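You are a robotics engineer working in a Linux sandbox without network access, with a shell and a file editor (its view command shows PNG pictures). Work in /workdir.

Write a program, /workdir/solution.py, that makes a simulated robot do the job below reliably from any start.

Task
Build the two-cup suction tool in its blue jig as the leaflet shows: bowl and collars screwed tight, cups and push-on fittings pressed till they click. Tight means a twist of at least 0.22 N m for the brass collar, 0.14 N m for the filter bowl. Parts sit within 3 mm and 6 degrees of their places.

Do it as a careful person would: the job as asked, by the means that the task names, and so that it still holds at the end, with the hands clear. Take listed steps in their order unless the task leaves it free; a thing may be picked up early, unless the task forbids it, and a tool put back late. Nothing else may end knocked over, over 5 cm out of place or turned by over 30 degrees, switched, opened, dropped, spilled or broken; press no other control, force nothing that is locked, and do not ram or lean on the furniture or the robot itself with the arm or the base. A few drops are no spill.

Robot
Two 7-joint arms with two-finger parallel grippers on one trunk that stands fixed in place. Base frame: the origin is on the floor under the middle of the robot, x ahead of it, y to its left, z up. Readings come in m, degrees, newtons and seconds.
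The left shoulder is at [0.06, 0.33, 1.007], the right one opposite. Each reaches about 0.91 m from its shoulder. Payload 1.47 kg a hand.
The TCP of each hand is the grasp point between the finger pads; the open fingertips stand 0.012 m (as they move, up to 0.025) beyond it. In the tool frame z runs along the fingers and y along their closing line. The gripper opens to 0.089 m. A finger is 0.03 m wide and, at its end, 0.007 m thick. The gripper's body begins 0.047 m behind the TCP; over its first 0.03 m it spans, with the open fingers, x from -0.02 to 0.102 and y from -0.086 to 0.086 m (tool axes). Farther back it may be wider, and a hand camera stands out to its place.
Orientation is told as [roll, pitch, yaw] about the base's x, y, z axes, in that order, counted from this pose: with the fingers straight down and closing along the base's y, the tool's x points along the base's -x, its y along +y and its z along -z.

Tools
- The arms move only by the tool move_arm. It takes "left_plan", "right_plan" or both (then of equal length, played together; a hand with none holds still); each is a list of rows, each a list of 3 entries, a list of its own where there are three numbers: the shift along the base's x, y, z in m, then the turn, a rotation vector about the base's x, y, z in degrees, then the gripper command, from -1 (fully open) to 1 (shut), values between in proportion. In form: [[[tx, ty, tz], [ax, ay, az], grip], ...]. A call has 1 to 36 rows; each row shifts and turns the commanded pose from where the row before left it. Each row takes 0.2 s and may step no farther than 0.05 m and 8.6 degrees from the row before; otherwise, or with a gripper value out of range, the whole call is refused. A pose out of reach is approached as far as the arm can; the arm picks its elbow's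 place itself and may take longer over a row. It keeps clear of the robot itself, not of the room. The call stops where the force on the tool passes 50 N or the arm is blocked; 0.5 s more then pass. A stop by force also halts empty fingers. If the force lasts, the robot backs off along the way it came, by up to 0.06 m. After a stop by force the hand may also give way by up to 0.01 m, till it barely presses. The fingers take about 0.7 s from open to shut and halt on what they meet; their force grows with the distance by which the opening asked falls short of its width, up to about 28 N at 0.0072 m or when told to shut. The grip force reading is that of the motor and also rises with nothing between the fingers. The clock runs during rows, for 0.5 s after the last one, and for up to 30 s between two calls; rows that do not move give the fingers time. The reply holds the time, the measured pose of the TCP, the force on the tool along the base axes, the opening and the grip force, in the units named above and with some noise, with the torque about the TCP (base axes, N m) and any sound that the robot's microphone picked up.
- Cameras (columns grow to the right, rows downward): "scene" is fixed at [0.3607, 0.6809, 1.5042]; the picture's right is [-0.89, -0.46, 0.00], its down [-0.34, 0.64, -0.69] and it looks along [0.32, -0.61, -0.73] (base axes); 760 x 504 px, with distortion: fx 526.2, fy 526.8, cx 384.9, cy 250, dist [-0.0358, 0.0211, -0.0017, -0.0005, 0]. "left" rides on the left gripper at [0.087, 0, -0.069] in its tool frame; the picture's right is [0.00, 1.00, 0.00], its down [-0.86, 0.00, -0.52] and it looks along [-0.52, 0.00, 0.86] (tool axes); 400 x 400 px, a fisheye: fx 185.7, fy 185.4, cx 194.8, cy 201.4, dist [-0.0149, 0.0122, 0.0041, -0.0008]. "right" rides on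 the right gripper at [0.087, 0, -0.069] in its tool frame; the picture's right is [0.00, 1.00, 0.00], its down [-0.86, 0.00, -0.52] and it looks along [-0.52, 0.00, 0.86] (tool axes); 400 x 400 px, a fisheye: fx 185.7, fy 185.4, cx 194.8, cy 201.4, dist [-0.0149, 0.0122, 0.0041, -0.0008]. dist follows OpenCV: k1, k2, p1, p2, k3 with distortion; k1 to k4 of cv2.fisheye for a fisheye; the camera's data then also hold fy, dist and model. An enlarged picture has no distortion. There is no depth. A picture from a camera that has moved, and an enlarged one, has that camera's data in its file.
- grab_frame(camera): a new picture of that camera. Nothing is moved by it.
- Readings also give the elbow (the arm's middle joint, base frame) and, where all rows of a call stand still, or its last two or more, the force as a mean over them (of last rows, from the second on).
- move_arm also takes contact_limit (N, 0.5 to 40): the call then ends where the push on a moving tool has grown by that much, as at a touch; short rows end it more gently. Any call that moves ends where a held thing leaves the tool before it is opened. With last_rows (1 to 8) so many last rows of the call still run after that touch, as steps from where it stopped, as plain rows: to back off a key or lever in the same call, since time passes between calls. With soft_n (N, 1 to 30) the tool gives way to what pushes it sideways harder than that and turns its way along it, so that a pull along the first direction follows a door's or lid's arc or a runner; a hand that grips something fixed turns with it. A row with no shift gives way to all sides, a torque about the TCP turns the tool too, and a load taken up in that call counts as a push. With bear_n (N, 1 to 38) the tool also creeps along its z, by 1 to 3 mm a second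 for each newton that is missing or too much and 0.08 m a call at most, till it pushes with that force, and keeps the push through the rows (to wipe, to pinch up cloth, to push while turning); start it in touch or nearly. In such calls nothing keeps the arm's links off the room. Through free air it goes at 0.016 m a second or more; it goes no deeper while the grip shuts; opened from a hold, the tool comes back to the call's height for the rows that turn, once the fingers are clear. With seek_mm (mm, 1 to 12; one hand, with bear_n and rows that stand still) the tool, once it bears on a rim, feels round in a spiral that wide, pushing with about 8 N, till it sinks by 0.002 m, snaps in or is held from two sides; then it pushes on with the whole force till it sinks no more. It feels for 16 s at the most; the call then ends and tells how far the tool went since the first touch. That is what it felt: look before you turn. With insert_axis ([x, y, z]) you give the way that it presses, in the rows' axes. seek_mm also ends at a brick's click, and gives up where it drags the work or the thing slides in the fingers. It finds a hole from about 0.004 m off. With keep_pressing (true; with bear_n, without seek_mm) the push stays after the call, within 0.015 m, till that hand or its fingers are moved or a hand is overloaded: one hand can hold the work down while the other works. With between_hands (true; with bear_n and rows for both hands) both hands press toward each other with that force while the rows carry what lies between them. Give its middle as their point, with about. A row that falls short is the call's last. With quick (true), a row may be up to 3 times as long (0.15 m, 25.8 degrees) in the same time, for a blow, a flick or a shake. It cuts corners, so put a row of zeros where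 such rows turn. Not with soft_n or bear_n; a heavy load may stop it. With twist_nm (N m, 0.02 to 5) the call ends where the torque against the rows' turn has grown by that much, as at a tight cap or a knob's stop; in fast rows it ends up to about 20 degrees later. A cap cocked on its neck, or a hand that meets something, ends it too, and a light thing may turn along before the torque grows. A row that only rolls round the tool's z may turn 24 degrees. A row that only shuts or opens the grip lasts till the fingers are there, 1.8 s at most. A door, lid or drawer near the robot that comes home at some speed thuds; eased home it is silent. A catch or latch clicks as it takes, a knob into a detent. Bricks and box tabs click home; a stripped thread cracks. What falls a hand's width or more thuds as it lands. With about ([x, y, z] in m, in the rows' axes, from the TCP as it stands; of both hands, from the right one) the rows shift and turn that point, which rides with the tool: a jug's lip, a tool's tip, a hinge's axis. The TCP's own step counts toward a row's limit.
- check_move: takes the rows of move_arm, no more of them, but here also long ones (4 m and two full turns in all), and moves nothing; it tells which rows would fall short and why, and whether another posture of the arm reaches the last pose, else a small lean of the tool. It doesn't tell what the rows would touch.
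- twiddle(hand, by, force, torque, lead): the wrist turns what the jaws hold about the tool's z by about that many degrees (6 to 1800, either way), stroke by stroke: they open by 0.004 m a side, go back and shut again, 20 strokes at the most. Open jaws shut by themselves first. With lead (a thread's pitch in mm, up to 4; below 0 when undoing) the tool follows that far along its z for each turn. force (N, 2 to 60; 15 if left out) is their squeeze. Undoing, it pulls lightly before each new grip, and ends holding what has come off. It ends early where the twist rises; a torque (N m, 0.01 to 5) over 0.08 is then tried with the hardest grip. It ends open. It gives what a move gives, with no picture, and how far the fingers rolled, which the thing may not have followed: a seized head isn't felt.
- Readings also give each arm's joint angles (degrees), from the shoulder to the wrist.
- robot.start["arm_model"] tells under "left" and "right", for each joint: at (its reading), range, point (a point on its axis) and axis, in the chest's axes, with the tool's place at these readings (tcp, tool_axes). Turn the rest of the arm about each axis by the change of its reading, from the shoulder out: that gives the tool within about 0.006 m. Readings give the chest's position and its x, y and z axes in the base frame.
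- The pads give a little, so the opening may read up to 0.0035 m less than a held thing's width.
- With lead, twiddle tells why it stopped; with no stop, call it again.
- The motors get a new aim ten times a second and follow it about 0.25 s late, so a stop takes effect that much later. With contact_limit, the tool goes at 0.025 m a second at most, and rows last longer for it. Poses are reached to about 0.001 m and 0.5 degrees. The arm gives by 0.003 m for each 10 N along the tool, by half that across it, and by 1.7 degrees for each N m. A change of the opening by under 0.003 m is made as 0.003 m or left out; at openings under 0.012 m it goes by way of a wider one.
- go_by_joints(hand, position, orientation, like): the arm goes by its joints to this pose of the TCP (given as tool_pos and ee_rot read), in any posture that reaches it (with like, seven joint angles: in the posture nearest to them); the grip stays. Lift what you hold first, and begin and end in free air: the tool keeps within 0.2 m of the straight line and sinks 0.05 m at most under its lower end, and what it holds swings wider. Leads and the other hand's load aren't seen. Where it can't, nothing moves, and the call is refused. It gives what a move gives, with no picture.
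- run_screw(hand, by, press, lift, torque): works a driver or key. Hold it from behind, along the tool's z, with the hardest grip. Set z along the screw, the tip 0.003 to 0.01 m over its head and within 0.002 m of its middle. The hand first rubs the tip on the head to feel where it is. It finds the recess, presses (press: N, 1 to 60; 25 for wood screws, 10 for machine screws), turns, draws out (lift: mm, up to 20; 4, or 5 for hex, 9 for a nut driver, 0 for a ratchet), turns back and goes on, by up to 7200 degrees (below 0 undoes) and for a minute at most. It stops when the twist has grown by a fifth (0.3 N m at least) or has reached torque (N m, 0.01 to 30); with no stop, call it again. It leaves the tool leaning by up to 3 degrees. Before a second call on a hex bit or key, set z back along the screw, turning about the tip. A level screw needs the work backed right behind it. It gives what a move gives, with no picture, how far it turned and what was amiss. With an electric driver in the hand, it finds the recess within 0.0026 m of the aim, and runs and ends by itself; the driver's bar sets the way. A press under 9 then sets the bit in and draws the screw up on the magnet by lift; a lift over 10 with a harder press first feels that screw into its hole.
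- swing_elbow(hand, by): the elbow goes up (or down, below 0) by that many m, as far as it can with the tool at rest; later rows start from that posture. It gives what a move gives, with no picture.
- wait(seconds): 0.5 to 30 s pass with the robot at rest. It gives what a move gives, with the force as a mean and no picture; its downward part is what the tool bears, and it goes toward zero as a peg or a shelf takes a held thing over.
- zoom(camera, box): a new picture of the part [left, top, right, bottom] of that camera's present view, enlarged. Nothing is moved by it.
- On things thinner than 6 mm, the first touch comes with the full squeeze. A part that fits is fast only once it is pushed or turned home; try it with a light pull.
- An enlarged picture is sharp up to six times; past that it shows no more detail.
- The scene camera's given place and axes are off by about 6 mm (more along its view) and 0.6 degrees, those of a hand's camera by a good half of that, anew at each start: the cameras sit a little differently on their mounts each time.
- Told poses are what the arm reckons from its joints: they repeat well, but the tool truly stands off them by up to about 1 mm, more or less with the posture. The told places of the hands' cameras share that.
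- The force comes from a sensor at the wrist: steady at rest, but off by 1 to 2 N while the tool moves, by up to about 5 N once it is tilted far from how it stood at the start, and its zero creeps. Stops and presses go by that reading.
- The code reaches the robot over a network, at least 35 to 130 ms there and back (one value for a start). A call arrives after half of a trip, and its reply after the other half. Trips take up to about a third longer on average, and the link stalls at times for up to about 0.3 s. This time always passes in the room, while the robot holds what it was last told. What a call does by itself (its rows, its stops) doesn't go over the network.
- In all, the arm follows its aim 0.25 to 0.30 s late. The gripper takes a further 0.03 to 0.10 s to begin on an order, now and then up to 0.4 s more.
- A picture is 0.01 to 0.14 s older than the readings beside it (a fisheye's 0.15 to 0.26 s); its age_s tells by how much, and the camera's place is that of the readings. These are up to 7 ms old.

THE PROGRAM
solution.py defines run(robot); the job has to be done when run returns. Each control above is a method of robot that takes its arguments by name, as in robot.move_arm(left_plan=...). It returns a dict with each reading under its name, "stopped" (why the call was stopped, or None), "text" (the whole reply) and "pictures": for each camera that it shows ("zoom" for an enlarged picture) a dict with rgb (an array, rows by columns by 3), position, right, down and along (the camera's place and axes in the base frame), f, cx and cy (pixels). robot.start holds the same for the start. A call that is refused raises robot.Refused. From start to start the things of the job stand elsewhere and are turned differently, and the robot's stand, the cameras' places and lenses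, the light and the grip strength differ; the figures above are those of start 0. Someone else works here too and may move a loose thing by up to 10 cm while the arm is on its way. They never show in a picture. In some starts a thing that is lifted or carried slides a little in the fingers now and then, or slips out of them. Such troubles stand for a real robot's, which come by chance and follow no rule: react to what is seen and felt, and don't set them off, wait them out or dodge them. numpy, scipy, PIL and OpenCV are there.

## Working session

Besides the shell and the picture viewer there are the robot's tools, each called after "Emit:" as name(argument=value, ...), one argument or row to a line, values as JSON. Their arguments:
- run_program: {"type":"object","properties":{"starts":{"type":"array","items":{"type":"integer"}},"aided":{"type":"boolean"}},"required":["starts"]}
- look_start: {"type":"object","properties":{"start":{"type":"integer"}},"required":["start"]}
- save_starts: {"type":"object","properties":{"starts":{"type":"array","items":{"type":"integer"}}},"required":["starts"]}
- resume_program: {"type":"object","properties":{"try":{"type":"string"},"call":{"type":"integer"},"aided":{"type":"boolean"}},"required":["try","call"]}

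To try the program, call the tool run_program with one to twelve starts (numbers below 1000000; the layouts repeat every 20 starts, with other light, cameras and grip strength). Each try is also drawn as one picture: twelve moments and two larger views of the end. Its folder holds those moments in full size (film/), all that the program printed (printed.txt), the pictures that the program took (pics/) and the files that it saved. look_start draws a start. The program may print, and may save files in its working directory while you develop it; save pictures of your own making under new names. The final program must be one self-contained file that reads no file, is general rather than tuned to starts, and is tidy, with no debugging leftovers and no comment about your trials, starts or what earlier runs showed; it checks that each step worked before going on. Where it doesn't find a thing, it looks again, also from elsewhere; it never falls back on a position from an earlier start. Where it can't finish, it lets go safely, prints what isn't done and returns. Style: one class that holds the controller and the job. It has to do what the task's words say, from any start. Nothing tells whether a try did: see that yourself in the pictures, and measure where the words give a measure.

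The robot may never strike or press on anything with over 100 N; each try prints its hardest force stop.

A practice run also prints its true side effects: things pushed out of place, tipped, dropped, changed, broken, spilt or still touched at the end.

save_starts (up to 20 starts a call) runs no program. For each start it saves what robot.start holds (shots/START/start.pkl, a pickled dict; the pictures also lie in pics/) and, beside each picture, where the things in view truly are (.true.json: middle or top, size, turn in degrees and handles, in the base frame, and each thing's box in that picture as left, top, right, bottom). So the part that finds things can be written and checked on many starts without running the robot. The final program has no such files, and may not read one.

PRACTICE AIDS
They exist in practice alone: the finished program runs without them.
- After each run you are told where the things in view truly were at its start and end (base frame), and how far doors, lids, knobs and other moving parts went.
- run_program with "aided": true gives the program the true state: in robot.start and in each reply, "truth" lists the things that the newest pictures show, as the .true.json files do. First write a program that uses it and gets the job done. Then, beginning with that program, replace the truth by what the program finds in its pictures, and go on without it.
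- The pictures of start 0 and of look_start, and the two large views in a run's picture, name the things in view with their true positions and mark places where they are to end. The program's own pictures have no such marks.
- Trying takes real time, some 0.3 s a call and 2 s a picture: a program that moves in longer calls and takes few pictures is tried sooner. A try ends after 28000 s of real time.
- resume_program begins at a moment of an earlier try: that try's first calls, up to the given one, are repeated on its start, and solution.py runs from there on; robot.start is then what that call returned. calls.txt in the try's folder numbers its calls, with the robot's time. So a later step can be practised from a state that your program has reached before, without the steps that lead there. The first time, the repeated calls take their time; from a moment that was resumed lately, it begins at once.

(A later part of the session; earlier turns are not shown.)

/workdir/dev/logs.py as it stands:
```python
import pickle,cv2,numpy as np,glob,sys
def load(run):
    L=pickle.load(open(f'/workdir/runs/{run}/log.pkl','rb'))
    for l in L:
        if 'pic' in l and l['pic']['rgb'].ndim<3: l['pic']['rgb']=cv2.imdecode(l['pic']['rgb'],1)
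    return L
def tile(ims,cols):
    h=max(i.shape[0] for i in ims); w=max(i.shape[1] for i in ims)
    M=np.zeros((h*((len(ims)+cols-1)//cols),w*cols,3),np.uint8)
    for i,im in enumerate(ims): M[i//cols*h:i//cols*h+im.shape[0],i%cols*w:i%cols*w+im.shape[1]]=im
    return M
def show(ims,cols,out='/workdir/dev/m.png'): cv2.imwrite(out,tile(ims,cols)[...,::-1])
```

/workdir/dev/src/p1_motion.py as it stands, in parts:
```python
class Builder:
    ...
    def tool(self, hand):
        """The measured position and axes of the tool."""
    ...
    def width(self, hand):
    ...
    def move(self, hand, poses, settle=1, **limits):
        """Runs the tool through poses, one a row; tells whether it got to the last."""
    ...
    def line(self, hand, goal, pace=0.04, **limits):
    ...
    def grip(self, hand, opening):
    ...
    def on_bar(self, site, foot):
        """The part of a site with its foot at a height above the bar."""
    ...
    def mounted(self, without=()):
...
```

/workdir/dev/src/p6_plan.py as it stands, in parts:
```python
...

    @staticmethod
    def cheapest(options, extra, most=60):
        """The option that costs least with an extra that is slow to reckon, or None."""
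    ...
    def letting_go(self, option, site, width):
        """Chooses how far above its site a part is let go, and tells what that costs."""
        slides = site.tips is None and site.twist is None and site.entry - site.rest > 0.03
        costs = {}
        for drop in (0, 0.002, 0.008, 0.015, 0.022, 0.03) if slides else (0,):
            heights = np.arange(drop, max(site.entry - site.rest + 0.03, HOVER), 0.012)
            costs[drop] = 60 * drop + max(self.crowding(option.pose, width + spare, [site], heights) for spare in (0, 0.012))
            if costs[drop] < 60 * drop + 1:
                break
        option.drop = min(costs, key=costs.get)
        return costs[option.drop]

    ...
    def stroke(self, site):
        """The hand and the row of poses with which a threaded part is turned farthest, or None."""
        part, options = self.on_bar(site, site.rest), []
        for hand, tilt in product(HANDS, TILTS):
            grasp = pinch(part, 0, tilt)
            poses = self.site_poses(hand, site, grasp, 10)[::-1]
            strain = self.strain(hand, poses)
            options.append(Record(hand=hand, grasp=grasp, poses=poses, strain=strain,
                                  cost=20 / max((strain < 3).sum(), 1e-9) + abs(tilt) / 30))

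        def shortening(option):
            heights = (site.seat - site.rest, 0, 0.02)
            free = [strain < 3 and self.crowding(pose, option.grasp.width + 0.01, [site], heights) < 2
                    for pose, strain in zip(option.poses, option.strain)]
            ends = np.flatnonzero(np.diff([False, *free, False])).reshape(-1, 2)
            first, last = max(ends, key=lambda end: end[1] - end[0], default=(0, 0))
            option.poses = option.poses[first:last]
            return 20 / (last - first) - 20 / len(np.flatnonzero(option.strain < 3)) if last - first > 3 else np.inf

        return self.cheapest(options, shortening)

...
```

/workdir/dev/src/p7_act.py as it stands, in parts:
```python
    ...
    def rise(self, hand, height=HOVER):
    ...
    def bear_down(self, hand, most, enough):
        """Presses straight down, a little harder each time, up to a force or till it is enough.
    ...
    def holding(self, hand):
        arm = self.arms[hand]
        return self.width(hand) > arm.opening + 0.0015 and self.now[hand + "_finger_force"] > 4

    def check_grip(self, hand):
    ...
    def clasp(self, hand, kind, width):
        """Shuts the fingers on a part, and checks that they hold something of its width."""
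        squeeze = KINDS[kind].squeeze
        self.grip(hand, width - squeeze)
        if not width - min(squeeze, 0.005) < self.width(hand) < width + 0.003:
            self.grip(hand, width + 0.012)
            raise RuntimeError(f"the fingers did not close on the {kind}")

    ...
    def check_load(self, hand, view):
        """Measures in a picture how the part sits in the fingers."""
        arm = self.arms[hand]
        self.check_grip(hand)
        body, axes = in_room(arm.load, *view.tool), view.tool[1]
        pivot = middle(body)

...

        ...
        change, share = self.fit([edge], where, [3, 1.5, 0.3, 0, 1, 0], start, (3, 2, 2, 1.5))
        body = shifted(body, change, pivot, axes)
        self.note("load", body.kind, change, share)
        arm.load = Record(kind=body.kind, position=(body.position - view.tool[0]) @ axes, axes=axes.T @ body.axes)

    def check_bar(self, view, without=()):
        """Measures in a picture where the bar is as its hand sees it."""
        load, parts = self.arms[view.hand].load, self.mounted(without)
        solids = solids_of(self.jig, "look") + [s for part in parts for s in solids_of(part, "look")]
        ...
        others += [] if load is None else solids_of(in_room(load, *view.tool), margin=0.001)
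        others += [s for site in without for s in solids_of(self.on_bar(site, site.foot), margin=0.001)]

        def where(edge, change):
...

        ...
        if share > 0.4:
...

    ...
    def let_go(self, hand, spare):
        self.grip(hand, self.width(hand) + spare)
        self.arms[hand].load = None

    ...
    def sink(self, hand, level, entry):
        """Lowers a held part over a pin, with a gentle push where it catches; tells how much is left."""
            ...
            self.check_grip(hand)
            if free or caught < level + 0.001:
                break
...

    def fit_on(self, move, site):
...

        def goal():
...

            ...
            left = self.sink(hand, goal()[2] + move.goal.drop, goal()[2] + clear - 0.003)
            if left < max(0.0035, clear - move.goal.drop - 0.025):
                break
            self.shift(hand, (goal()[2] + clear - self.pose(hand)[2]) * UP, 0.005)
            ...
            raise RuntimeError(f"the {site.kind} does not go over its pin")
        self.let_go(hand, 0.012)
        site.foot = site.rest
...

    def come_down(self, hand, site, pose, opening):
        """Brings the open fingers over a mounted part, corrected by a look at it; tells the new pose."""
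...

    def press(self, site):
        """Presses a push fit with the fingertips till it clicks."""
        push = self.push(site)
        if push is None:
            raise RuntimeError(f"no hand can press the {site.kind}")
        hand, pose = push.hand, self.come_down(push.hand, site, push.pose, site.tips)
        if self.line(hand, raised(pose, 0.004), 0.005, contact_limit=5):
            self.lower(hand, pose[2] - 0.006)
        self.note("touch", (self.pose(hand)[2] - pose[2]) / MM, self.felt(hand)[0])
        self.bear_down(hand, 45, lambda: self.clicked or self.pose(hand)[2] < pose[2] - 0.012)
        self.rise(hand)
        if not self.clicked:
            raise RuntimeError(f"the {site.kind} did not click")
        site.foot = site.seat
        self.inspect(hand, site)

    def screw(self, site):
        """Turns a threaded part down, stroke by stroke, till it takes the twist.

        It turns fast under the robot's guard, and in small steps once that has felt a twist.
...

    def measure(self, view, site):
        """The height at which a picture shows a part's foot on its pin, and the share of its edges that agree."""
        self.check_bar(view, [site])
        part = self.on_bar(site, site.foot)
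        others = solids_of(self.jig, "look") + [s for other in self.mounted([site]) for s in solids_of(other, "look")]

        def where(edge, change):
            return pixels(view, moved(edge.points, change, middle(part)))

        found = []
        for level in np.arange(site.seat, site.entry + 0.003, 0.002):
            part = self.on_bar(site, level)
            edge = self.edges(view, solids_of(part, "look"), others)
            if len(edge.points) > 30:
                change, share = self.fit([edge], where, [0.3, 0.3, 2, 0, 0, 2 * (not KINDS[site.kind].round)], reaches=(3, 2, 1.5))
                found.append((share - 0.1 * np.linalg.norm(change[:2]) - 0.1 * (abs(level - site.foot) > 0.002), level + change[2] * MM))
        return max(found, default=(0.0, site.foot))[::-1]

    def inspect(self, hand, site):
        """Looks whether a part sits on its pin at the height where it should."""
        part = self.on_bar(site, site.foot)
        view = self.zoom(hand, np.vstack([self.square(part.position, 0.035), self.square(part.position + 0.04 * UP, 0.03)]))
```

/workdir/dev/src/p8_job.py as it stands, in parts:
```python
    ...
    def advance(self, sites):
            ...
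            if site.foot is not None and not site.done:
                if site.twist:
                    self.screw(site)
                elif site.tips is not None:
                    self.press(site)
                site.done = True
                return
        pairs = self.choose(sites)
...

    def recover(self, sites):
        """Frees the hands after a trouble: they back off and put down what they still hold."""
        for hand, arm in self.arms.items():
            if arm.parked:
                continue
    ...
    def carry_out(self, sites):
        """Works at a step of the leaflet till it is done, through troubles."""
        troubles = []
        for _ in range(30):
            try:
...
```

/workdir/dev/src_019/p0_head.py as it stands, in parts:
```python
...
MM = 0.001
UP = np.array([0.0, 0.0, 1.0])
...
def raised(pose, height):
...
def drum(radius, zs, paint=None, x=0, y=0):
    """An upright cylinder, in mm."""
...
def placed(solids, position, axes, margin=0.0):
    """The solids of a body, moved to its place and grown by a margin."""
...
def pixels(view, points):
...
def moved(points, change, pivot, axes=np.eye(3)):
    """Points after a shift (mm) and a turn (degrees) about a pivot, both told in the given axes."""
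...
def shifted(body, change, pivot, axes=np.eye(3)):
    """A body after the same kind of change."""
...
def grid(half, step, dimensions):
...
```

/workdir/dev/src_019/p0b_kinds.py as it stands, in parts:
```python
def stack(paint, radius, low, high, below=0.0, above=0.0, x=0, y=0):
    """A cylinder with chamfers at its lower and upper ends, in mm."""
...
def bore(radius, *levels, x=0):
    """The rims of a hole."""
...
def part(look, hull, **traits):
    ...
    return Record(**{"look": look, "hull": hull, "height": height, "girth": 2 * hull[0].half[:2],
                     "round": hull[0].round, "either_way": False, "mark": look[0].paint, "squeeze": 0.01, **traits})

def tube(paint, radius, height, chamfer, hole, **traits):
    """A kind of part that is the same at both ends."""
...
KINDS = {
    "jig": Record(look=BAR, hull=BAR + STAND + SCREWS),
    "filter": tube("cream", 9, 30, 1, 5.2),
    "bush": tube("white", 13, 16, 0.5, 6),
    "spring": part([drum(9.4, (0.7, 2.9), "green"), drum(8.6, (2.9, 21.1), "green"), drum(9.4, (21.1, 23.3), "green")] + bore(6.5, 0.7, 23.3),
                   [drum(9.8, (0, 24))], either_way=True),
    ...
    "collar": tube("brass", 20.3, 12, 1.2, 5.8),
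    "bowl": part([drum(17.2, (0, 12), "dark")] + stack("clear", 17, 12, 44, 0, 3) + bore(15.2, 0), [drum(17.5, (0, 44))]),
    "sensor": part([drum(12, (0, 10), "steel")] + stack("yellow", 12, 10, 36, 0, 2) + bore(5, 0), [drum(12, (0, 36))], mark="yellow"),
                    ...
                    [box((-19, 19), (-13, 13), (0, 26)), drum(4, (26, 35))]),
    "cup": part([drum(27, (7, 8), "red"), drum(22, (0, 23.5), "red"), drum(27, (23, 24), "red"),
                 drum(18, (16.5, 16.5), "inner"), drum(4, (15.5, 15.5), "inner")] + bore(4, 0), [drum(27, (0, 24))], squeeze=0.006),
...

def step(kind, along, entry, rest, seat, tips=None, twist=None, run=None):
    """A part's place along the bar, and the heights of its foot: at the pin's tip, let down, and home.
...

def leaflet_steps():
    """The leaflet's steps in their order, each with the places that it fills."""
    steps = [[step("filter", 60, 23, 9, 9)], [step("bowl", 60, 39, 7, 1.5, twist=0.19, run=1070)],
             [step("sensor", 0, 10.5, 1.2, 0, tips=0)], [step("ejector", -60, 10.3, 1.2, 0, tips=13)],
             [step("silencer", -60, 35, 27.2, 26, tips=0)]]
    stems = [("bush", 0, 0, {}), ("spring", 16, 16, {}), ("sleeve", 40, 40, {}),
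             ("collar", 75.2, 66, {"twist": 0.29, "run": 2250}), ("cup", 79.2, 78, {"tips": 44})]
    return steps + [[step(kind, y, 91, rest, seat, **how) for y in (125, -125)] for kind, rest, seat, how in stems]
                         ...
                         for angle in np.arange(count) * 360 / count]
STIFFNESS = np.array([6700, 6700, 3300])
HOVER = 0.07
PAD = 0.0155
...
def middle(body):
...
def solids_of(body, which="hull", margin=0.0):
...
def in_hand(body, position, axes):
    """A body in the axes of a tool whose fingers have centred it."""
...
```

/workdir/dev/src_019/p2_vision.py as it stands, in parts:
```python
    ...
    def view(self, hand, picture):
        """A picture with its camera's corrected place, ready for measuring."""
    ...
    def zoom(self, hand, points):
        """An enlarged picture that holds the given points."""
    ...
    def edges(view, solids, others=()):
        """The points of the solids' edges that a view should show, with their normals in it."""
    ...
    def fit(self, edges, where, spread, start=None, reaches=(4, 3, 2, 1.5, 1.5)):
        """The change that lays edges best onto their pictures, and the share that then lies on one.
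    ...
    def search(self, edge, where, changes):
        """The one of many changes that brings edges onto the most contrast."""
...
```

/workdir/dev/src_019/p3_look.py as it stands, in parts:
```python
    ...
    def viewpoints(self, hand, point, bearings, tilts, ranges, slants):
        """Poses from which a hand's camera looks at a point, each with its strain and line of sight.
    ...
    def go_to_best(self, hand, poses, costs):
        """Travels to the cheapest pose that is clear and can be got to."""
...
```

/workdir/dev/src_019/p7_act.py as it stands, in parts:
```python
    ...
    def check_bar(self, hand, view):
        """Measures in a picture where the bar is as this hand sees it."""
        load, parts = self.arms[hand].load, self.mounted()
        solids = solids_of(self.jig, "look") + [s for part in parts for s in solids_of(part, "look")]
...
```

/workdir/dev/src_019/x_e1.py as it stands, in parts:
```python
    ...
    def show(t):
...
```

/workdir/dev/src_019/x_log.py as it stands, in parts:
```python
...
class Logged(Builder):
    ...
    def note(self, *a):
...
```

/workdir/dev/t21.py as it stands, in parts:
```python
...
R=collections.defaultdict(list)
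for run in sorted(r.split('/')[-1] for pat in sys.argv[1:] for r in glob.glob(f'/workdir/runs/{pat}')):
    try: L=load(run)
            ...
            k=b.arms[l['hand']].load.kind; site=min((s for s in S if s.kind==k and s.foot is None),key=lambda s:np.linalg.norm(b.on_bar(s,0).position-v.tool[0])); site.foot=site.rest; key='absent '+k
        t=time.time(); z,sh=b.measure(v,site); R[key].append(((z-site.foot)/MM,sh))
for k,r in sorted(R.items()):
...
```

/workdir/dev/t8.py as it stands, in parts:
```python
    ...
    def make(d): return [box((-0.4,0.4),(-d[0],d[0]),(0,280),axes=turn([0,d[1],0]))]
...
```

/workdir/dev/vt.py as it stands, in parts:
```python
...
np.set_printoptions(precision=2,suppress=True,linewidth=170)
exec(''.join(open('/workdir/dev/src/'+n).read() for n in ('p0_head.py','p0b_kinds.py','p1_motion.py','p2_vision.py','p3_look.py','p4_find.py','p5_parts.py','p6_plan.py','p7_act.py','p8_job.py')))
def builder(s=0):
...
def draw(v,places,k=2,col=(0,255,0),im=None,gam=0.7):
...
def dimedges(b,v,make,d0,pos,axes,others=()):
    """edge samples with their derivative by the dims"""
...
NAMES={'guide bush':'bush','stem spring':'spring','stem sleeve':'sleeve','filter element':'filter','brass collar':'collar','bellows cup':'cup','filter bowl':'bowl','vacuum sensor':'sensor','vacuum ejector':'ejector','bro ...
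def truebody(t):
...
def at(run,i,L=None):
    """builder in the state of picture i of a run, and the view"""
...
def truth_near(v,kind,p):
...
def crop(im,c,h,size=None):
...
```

View /workdir/dev/m.png

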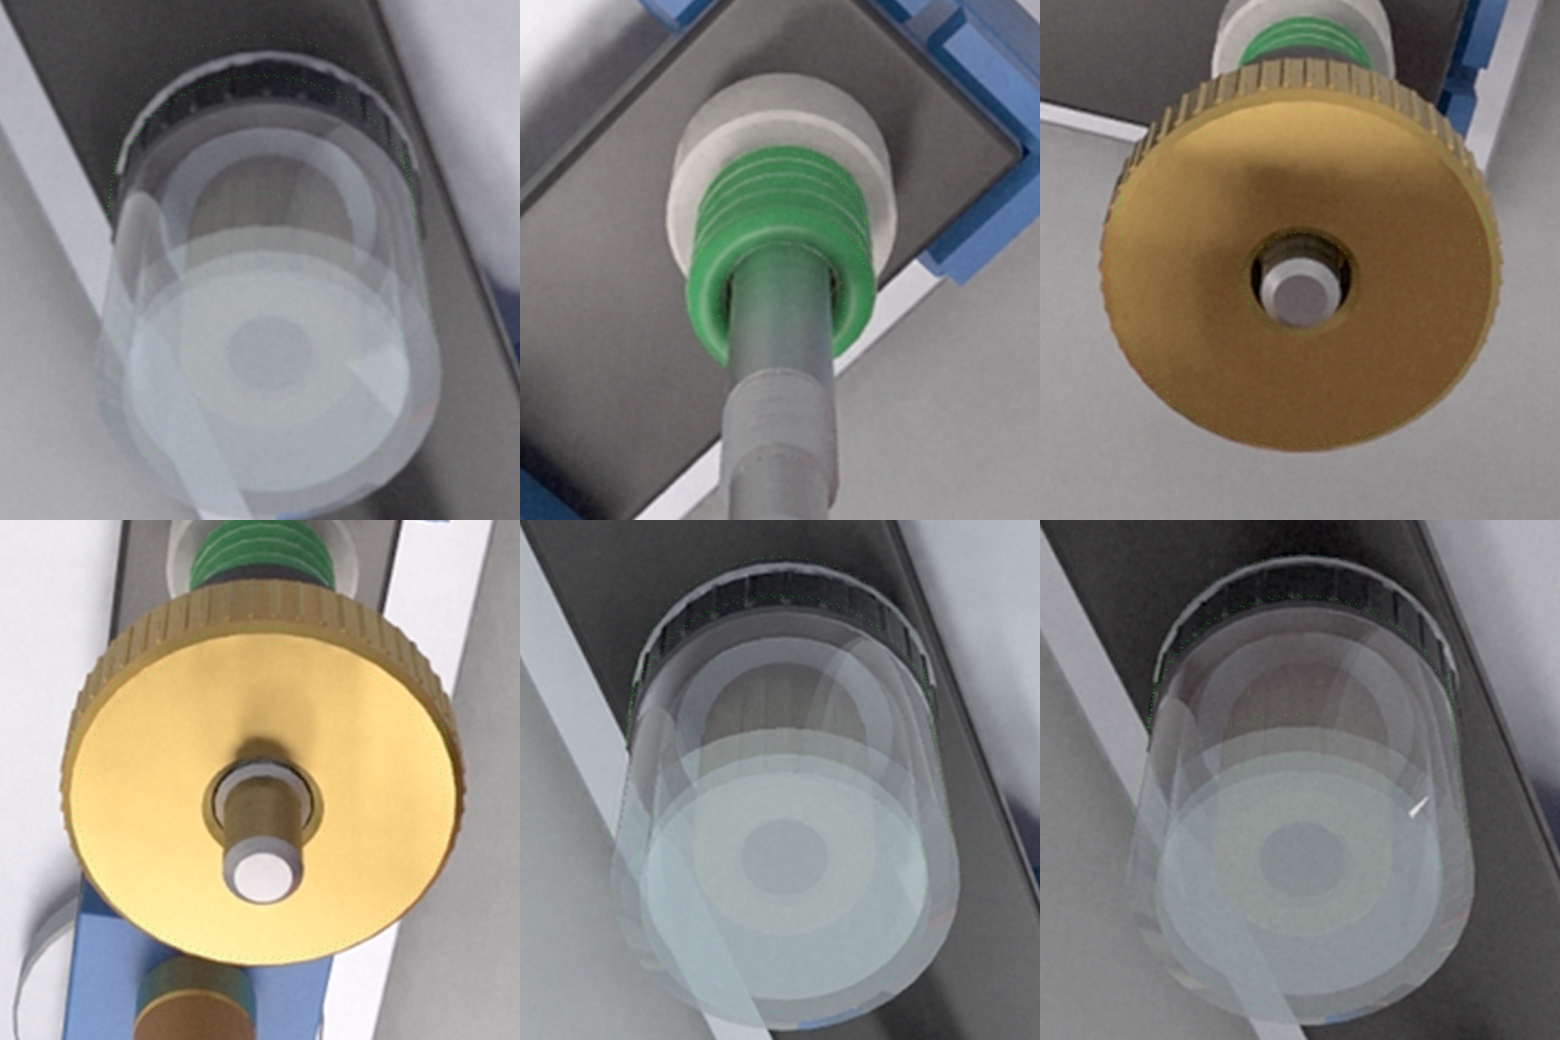

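```bash
cd /workdir/dev && cat > t23.py <<'E'
from vt import *
import glob,collections
def cases(kind,pats):
    out=[]
    for run in sorted(r.split('/')[-1] for pat in pats for r in glob.glob(f'/workdir/runs/{pat}')):
        try: L=load(run)
        except Exception: continue
        for i,l in enumerate(L):
            if l['tag'] not in('inspect','sight','pick','cup'): continue
            T=[t for t in l['truth'] or [] if NAMES.get(t['name'])==kind]
            if not T: continue
            b,v=at(run,i,L); t=min(T,key=lambda t:np.linalg.norm(v.position-t['centre']))
            if np.linalg.norm(v.position-t['centre'])>0.2 or t['tilt']>3 or (kind=='cup' and l['width']<0.06): continue
            p=truebody(t); px=pixels(v,middle(p))
            if (px<40).any() or (px>360).any(): continue
            out.append((b,v,p))
    return out[:14]
def fitdims(kind,make,d0,sp,pats):
    C=cases(kind,pats); d0=np.array(d0,float); n=len(d0); print(kind,len(C))
    for it in range(4):
        E=[]
        for j,(b,v,p) in enumerate(C):
            oth=solids_of(b.jig,'look')+[s for m in b.mounted() if m.kind!=kind for s in solids_of(m,'look')]
            if it==0:
                e=b.edges(v,placed(make(d0),p.position,p.axes),oth); p.position=p.position+MM*b.search(e,lambda e,c:pixels(v,e.points+c*MM),np.pad(grid(2,0.25,2),((0,0),(0,1))))
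            e=dimedges(b,v,make,d0,p.position,p.axes,oth); e.j=j; E.append(e)
        where=lambda e,c:pixels(e.view,e.points+e.D@c[:n]+c[n+3*e.j:][:3]*MM)
        c,sh=b.fit(E,where,list(sp)+[0.5,0.5,0.1]*len(C),reaches=(4,3,2,2) if it<2 else (2,1.5))
        d0=d0+c[:n]
        for j,(b,v,p) in enumerate(C): p.position=p.position+c[n+3*j:][:3]*MM
        print('  ',d0,round(sh,2))
P=sys.argv[2:]
tb=lambda paint:lambda d:stack(paint,d[0],d[1],d[2],d[3],d[3])+bore(d[4],d[1],d[2])
for k in sys.argv[1].split(','):
    if k=='collar': fitdims(k,tb('brass'),[20.3,0,12,0.8,5.8],[.3,.1,.1,.3,.3],P)
    if k=='sleeve': fitdims(k,tb('black'),[12,0,26,1.2,6],[.3,.1,.1,.3,.3],P)
    if k=='filter': fitdims(k,tb('cream'),[9,0,30,0.8,5],[.3,.1,.1,.3,.3],P)
    if k=='bush': fitdims(k,tb('white'),[13,0,16,0.5,6],[.3,.1,.1,.3,.3],P)
    if k=='spring': fitdims(k,lambda d:[drum(d[0],(d[1],d[2]),'green')]+bore(d[3],d[1],d[2]),[9.6,1.5,22.5,6],[.3,.3,.3,.3],P)
    if k=='cup': fitdims(k,lambda d:[drum(d[0],(d[1],d[1]+0.1),'red'),drum(22,(0,23),'red'),drum(d[2],(23.9,24),'red'),drum(d[3],(24,24),'inner'),drum(d[4],(d[5],d[5]),'inner'),drum(d[6],(d[7],d[7]),'inner')],[27,7.5,27,25.3,18,16.5,4,15.5],[.3,.5,.3,.3,.5,.5,.3,.5],P)
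E
export OMP_NUM_THREADS=1; time python3 t23.py collar,sleeve,filter,bush,spring,cup 019_start5 025_start5 024_start5 '019_start1*'
```

```text
collar 14
   [21.04 -0.01 12.27  1.02  6.32] 0.91
   [21.05 -0.   12.27  1.04  6.32] 0.92
   [21.06  0.03 12.25  1.03  6.33] 0.92
   [21.06  0.04 12.24  1.04  6.33] 0.92
sleeve 7
   [11.99 -0.05 26.07  0.71  5.95] 0.73
   [11.97  0.39 25.48  0.06  5.32] 0.81
   [11.98  0.54 25.34  0.    5.33] 0.74
   [11.99  0.61 25.3  -0.    5.35] 0.74
filter 14<string>:807: RuntimeWarning: Mean of empty slice.
numpy/_core/_methods.py:136: RuntimeWarning: invalid value encountered in divide
  ret = um.true_divide(
Traceback (most recent call last):
  File "/workdir/dev/t23.py", line 37, in <module>
    if k=='filter': fitdims(k,tb('cream'),[9,0,30,0.8,5],[.3,.1,.1,.3,.3],P)
                    ~~~~~~~^^^^^^^^^^^^^^^^^^^^^^^^^^^^^^^^^^^^^^^^^^^^^^^^^
  File "/workdir/dev/t23.py", line 26, in fitdims
    e=dimedges(b,v,make,d0,p.position,p.axes,oth); e.j=j; E.append(e)
  File "/workdir/dev/vt.py", line 41, in dimedges
    return Record(view=v,points=np.vstack(P),normals=np.vstack(N),D=np.vstack(D))
                                ~~~~~~~~~^^^
ValueError: need at least one array to concatenate

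real	0m8.382s
user	0m8.035s
sys	0m0.344s
```

```bash
cd /workdir/dev && sed -i 's/            out.append((b,v,p))/            oth=solids_of(b.jig,"look")+[s for m in b.mounted() if m.kind!=kind for s in solids_of(m,"look")]\n            if len(b.edges(v,solids_of(p,"look"),oth).points)>80: out.append((b,v,p))/' t23.py; export OMP_NUM_THREADS=1; time python3 t23.py filter,bush,spring,cup 019_start5 025_start5 024_start5 '019_start1*' 2>&1 | grep -v "^   \[" ; python3 t23.py filter,bush,spring,cup 019_start5 025_start5 024_start5 '019_start1*' 2>&1 | awk 'NR%5==0||NR%5==2'
```

```text
filter 14
bush 5
spring 6
cup 11
   [ 9.1  -0.06 30.09  0.82  4.89] 0.81
   [ 9.11 -0.05 30.1   0.84  4.92] 0.81
   [12.92  0.01 15.97  0.01  6.13] 0.75
   [12.91  0.01 15.96 -0.01  6.13] 0.7
   [ 9.57  1.52 22.61  6.09] 0.74
   [ 9.57  1.56 22.65  6.12] 0.72
   [26.94  7.8  27.04 25.45 18.   16.15  4.2  14.24] 0.69
   [26.94  7.8  27.04 25.45 18.   16.13  4.2  14.14] 0.69
real	0m12.176s
user	0m11.876s
sys	0m0.322s
```

```bash
cd /workdir/dev && cat > ed.py <<'E'
def sub(p,a,b):
    p='/workdir/dev/src/'+p; s=open(p).read(); assert s.count(a)==1,(p,a,s.count(a)); open(p,'w').write(s.replace(a,b))
def cut(p,a,b,new):
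    p='/workdir/dev/src/'+p; s=open(p).read(); i=s.index(a); j=s.index(b,i) if b else len(s); open(p,'w').write(s[:i]+new+s[j:])
E
python3 - <<'E'
from ed import *
K='p0b_kinds.py'
cut(K,'    "filter": tube','    "bowl": part','''    "filter": tube("cream", 9, 30, 0.8, 4.9),
    "bush": tube("white", 13, 16, 0, 6.1),
    "spring": part([drum(9.6, (1.5, 22.5), "green")] + bore(6.1, 1.5, 22.5), [drum(9.8, (0, 24))], either_way=True),
    "sleeve": tube("black", 12, 26, 0.8, 5.8),
    "collar": tube("brass", 21, 12, 1, 6.3),
''')
cut(K,'    "cup": part(','}\nSHEET','''    "cup": part([drum(27, (7.3, 8.3), "red"), drum(22, (0, 23.5), "red"), drum(27, (23, 24), "red"), drum(25.4, (24, 24), "inner"),
                 drum(18, (16.1, 16.1), "inner"), drum(4.2, (14.2, 14.2), "inner")] + bore(4, 0),
                [drum(27, (0, 24))], squeeze=0.017, give=0.014),
''')
sub(K,'"squeeze": 0.01, **traits','"squeeze": 0.01, "give": 0.001, **traits')
cut(K,'def step(','def leaflet_steps','''def step(kind, along, entry, rest, seat, tips=12, click=False, twist=None, run=None):
    """A part's place along the bar, and the heights of its foot: at the pin's tip, let down, and home.

    It is pressed with the fingertips so far apart; a thread runs for about so many degrees and is
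    tightened to a twist in N m.
    """
    return Record(kind=kind, along=along * MM, entry=entry * MM, rest=rest * MM, seat=seat * MM,
                  tips=tips * MM, click=click, twist=twist, run=run, foot=None, done=False)


''')
sub(K,'1.2, 0, tips=0)]','1.2, 0, tips=0, click=True)]')
sub(K,'tips=13)]','tips=13, click=True)]')
sub(K,'26, tips=0)]','26, tips=0, click=True)]')
sub(K,'{"tips": 44}','{"tips": 44, "click": True}')
sub(K,'STIFFNESS = np.array([6700, 6700, 3300])\n','')
P='p6_plan.py'
sub(P,'slides = site.tips is None and site.twist is None and site.entry - site.rest > 0.03','slides = site.twist is None and site.entry - site.rest > 0.03')
sub(P,'''        part, options = self.on_bar(site, site.rest), []
        block = solids_of''','''        part, options = self.on_bar(site, site.foot), []
        block = solids_of''')
A='p7_act.py'
cut(A,'        squeeze = KINDS[kind].squeeze','            self.grip(hand, width + 0.012)','''        self.grip(hand, width - KINDS[kind].squeeze)
        if not self.holding(hand) or abs(self.width(hand) + KINDS[kind].give - width) > 0.004:
''')
sub(A,'''        self.grip(hand, self.width(hand) + spare)
        self.arms[hand].load = None''','''        arm = self.arms[hand]
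        self.grip(hand, (self.width(hand) if arm.load is None else arm.move.width) + spare)
        arm.load = None''')
sub(A,'''            self.check_grip(hand)
            if free or caught''','''            if free or caught''')
sub(A,'''            if left < max(0.0035, clear - move.goal.drop - 0.025):
                break''','''            self.check_grip(hand)
            if left + move.goal.drop < max(0.4 * (site.entry - site.rest), clear - 0.025):
                break''')
sub(A,'''        body = shifted(body, change, pivot, axes)
        self.note("load", body.kind, change, share)
        arm.load = Record(kind=body.kind, position=(body.position - view.tool[0]) @ axes, axes=axes.T @ body.axes)
''','''        self.note("load", body.kind, change, share)
        if share > 0.6 and np.linalg.norm(change) > 2.5:
            arm.load = in_hand(shifted(body, change, pivot, axes), *view.tool)
''')
cut(A,'    def press(self','    def screw','''    def press(self, site):
        """Presses a part down with the fingertips: a push fit till it clicks, another part gently."""
        push = self.push(site)
        if push is None:
            raise RuntimeError(f"no hand can press the {site.kind}")
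        hand, pose = push.hand, self.come_down(push.hand, site, push.pose, site.tips)
        level = pose[2] + site.rest - site.foot
        self.line(hand, raised(pose, 0.004), 0.005, contact_limit=5)
        self.sink(hand, level, pose[2])
        if site.click:
            self.bear_down(hand, 45, lambda: self.clicked or self.pose(hand)[2] < level - 0.012)
        self.rise(hand)
        site.foot = site.seat
        self.inspect(hand, site)
        if site.click and not self.clicked:
            site.foot = max(site.foot, site.rest)
            raise RuntimeError(f"the {site.kind} did not click")

''')
cut(A,'    def measure(self',None,'''    def measure(self, view, site):
        """The share of a mounted part's edges that a picture shows, and the height of its foot there."""
        self.check_bar(view, [site])
        others = solids_of(self.jig, "look") + [s for other in self.mounted([site]) for s in solids_of(other, "look")]
        spread, found = [0.5, 0.5, 2, 0, 0, 2 * (not KINDS[site.kind].round)], [(0.0, site.foot)]

        def where(edge, change):
            return pixels(view, moved(edge.points, change, middle(part)))

        for level in np.arange(site.foot, site.entry + 0.003, 0.002):
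            part = self.on_bar(site, level)
            edge = self.edges(view, solids_of(part, "look"), others)
            if len(edge.points) > 30:
                change, share = self.fit([edge], where, spread, reaches=(4, 3, 2, 1.5))
                found.append((share - 0.05 * np.linalg.norm(change[:2]) - 0.15 * (level > site.foot), level + change[2] * MM))
        return max(found)

    def inspect(self, hand, site):
        """Looks whether a part sits on its pin as low as it should; in doubt, also from other sides."""
        part, looks = self.on_bar(site, site.foot), [(0.0, site.foot)]
        corners = np.vstack([self.square(part.position, 0.035), self.square(part.position + 0.04 * UP, 0.03)])
        for bearings in (None, (100, 120, 140), (220, 240, 260)):
            if bearings is None or self.look_aslant(hand, middle(part), bearings):
                looks.append(self.measure(self.zoom(hand, corners), site))
                share, level = looks[-1]
                self.note("inspect", site.kind, share, (level - site.foot) / MM)
                if share > 0.5 and level < site.foot + 0.003:
                    return
        share, level = max(looks)
        if share < 0.35:
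            site.foot, self.last_seen = None, part.position
            raise RuntimeError(f"the {site.kind} is not on its pin")
        if level > site.foot + 0.003:
            site.foot = level
''')
sub('p3_look.py','''    @staticmethod
    def square(''','''    def look_aslant(self, hand, point, bearings):
        """Brings a hand's camera near a point, to look at it from halfway between above and beside."""
        poses, strain, sight = self.viewpoints(hand, point, bearings, (-20, -10, 0, 10), (0.2, 0.24), (10, 20))
        return self.go_to_best(hand, poses, strain + 10 * np.abs(sight[:, 2] + 0.8))

    @staticmethod
    def square(''')
J='p8_job.py'
cut(J,'                if site.twist:','                return\n        pairs','''                if site.twist:
                    self.screw(site)
                elif site.click or site.foot > site.seat:
                    self.press(site)
                site.done = site.foot == site.seat
''')
sub(J,'''        for hand, arm in self.arms.items():
            if arm.parked:''','''        self.shunned += [self.errand] if self.errand else []
        for hand, arm in self.arms.items():
            if arm.parked:''')
sub(J,'self.let_go(hand, 0.012)','self.let_go(hand, 0.02)')
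sub(J,'''        troubles = []
''','''        troubles, self.shunned = [], []
''')
E
python3 - <<'E'
import re
s=open('/workdir/dev/t21.py').read().replace('z,sh=b.measure','sh,z=b.measure'); open('/workdir/dev/t21.py','w').write(s)
E
export OMP_NUM_THREADS=1; time python3 t21.py '019*' '018*'
```

```text
absent bowl      6 dz -1.1 -0.1 0.7 share 0.25 0.35 0.46
absent bush      2 dz 0.0 27.2 54.3 share 0.02 0.05 0.07
absent collar    2 dz -1.9 -1.8 -1.8 share 0.17 0.18 0.19
absent cup       2 dz -0.5 0.1 0.6 share 0.18 0.24 0.3
absent ejector   2 dz -0.6 -0.4 -0.2 share 0.09 0.23 0.38
absent filter    9 dz -0.7 0.2 1.1 share 0.06 0.12 0.21
absent sensor    4 dz -0.8 -0.6 -0.1 share 0.03 0.08 0.17
absent silencer  2 dz -0.7 -0.2 0.3 share 0.22 0.26 0.3
absent sleeve    2 dz 0.9 1.1 1.4 share 0.23 0.25 0.27
absent spring    2 dz -0.9 -0.4 0.1 share 0.15 0.16 0.18
bowl rest        6 dz -0.5 -0.1 0.4 share 0.81 0.84 0.87
bowl seat        6 dz 0.3 1.9 5.1 share 0.43 0.65 0.82
bush rest        2 dz -0.1 -0.0 0.1 share 0.93 0.96 0.99
collar rest      2 dz -0.8 -0.1 0.5 share 0.69 0.74 0.79
collar seat      2 dz 0.7 0.8 0.9 share 0.87 0.88 0.89
ejector rest     2 dz -1.2 -0.9 -0.7 share 0.88 0.9 0.91
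ejector seat     2 dz -1.4 -1.2 -0.9 share 0.9 0.91 0.91
filter rest      9 dz 0.3 0.8 1.2 share 0.62 0.78 0.87
sensor rest      4 dz 0.0 0.7 1.1 share 0.76 0.83 0.86
sensor seat      4 dz -0.4 0.4 1.2 share 0.78 0.84 0.86
silencer rest    2 dz -2.1 -1.5 -1.0 share 0.86 0.87 0.87
silencer seat    1 dz 0.5 0.5 0.5 share 0.86 0.86 0.86
sleeve rest      2 dz -0.1 -0.0 0.1 share 0.68 0.72 0.75
spring rest      2 dz 0.4 0.6 0.7 share 0.71 0.74 0.78
real	0m18.245s
user	0m18.142s
sys	0m0.100s
```

```bash
cd /workdir/dev && cat > t22.py <<'E'
from vt import *
import glob
ims=[]
for run in sorted(r.split('/')[-1] for r in glob.glob('/workdir/runs/01[89]*')):
    L=load(run)
    for i,l in enumerate(L):
        if l['tag']!='inspect': continue
        b,v=at(run,i,L); site=[s for ss in b.steps for s in ss if s.foot is not None and not s.done][0]
        if site.kind!='bowl' or site.foot==site.rest: continue
        sh,z=b.measure(v,site); p=b.on_bar(site,site.foot); t=truth_near(v,site.kind,middle(p)); print(run,i,site.kind,site.foot,round(z,4),round(sh,2),t['centre'],middle(p)*1000)
        e=b.edges(v,solids_of(p,'look')+solids_of(b.jig,'look')); sc=v.f/np.linalg.norm(middle(p)-v.position)
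        ims.append(crop(draw(v,pixels(v,e.points),k=2,col=(255,0,0)),2*pixels(v,middle(p)),2*sc*0.04,500))
show(ims,3)
E
export OMP_NUM_THREADS=1; python3 t22.py
```

```text
Traceback (most recent call last):
  File "/workdir/dev/t22.py", line 5, in <module>
    L=load(run)
  File "/workdir/dev/logs.py", line 3, in load
    L=pickle.load(open(f'/workdir/runs/{run}/log.pkl','rb'))
                  ~~~~^^^^^^^^^^^^^^^^^^^^^^^^^^^^^^^^^^^^^
FileNotFoundError: [Errno 2] No such file or directory: '/workdir/runs/018_start0/log.pkl'
```

View /workdir/dev/m.png

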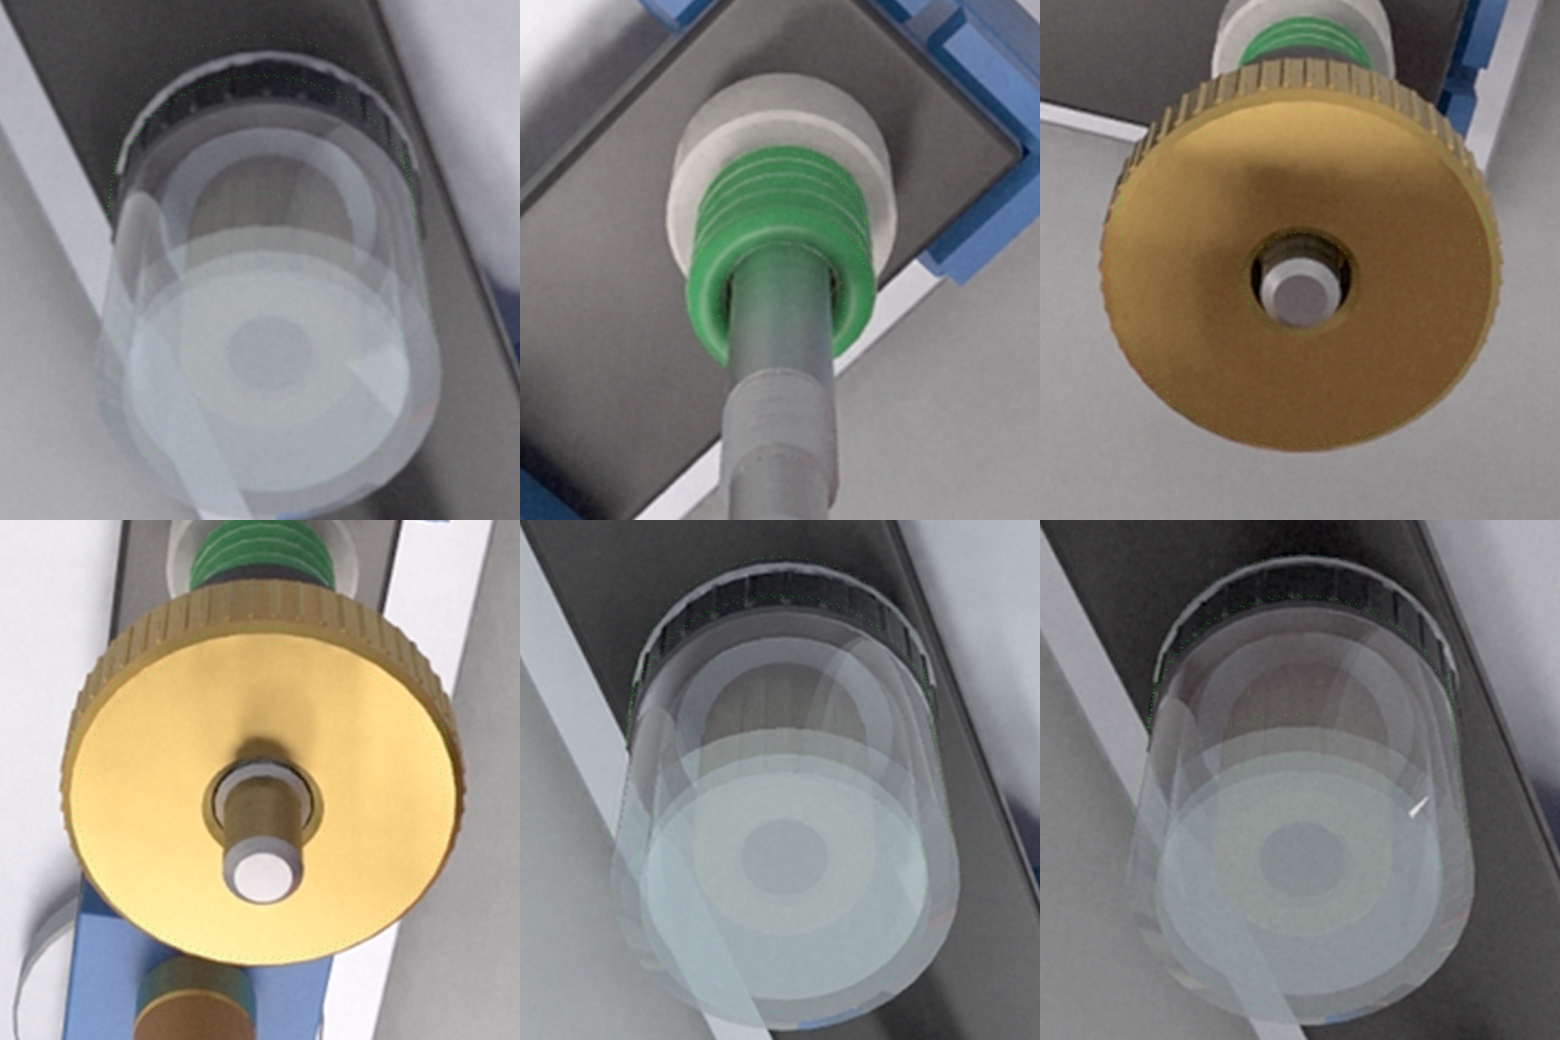

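```bash
cd /workdir/dev && sed -i 's/01\[89\]\*/019*/' t22.py && export OMP_NUM_THREADS=1; python3 t22.py
```

```text
bar 338 [ 0.17  0.67 -0.29  0.    0.    0.  ] 0.9733727810650887
019_start11 37 bowl 0.0015 0.0026 0.8 [0.68, 0.2, 0.83] [681.27 200.78 829.5 ]
bar 350 [-0.74  0.59 -0.23  0.    0.    0.  ] 0.7942857142857143
019_start13 41 bowl 0.0015 0.0018 0.82 [0.68, 0.1, 0.83] [679.22 100.59 829.5 ]
bar 349 [ 0.1  -1.72 -0.19  0.    0.    0.  ] 0.8194842406876791
019_start14 34 bowl 0.0015 0.0039 0.53 [0.63, 0.15, 0.83] [630.88 148.5  829.5 ]
bar 342 [-0.58 -1.29 -0.24  0.    0.    0.  ] 0.7573099415204678
019_start16 34 bowl 0.0015 0.0031 0.63 [0.629, 0.15, 0.83] [628.49 147.48 829.5 ]
bar 338 [-0.33 -1.52 -0.29  0.    0.    0.  ] 0.9112426035502958
019_start18 34 bowl 0.0015 0.0026 0.69 [0.68, 0.15, 0.83] [679.7  148.69 829.5 ]
bar 342 [-0.25 -2.53 -0.19  0.    0.    0.  ] 0.7105263157894737
019_start5 34 bowl 0.0015 0.0066 0.43 [0.68, 0.101, 0.83] [679.03  97.8  829.5 ]
```

```bash
cd /workdir/dev && python3 - <<'E'
from ed import *
A='p7_act.py'
sub(A,'''        self.check_bar(view, [site])
''','')
sub(A,'def check_bar(self, view, without=()):','def check_bar(self, view):')
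sub(A,'self.mounted(without)','self.mounted()')
sub(A,'''        others += [s for site in without for s in solids_of(self.on_bar(site, site.foot), margin=0.001)]
''','')
sub(A,'[0.5, 0.5, 2, 0, 0,','[0.7, 0.7, 2, 0, 0,')
sub(A,'share - 0.05 * np','share - 0.04 * np')
E
export OMP_NUM_THREADS=1; time python3 t21.py '019*' | grep -v absent;  python3 t21.py '019*' | grep absent | cut -c1-17,40-
```

```text
bowl rest        6 dz -0.6 -0.1 0.4 share 0.81 0.83 0.85
bowl seat        6 dz 0.4 1.0 1.4 share 0.81 0.83 0.85
bush rest        2 dz -0.2 -0.1 0.1 share 0.92 0.95 0.98
collar rest      2 dz -0.7 -0.1 0.5 share 0.7 0.74 0.78
collar seat      2 dz 0.7 0.8 1.0 share 0.86 0.87 0.88
ejector rest     2 dz -1.2 -0.9 -0.6 share 0.88 0.89 0.9
ejector seat     2 dz -1.5 -1.2 -1.0 share 0.9 0.91 0.91
filter rest      9 dz 0.5 1.1 1.8 share 0.61 0.79 0.88
sensor rest      4 dz 0.1 0.7 1.1 share 0.78 0.84 0.87
sensor seat      4 dz -0.4 0.4 1.2 share 0.77 0.83 0.86
silencer rest    2 dz -2.4 -1.9 -1.5 share 0.88 0.88 0.88
silencer seat    1 dz 0.2 0.2 0.2 share 0.87 0.87 0.87
sleeve rest      2 dz -0.2 -0.0 0.1 share 0.66 0.7 0.74
spring rest      2 dz -0.1 0.2 0.4 share 0.68 0.73 0.78
absent bowl      e 0.24 0.35 0.48
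absent bush      are 0.03 0.03 0.03
absent collar    re 0.11 0.13 0.15
absent cup        0.19 0.24 0.29
absent ejector   e 0.19 0.31 0.42
absent filter    e 0.06 0.1 0.17
absent sensor    are 0.04 0.09 0.2
absent silencer  re 0.22 0.25 0.28
absent sleeve    re 0.22 0.24 0.27
absent spring    are 0.17 0.19 0.22
real	0m14.924s
user	0m14.818s
sys	0m0.102s
```

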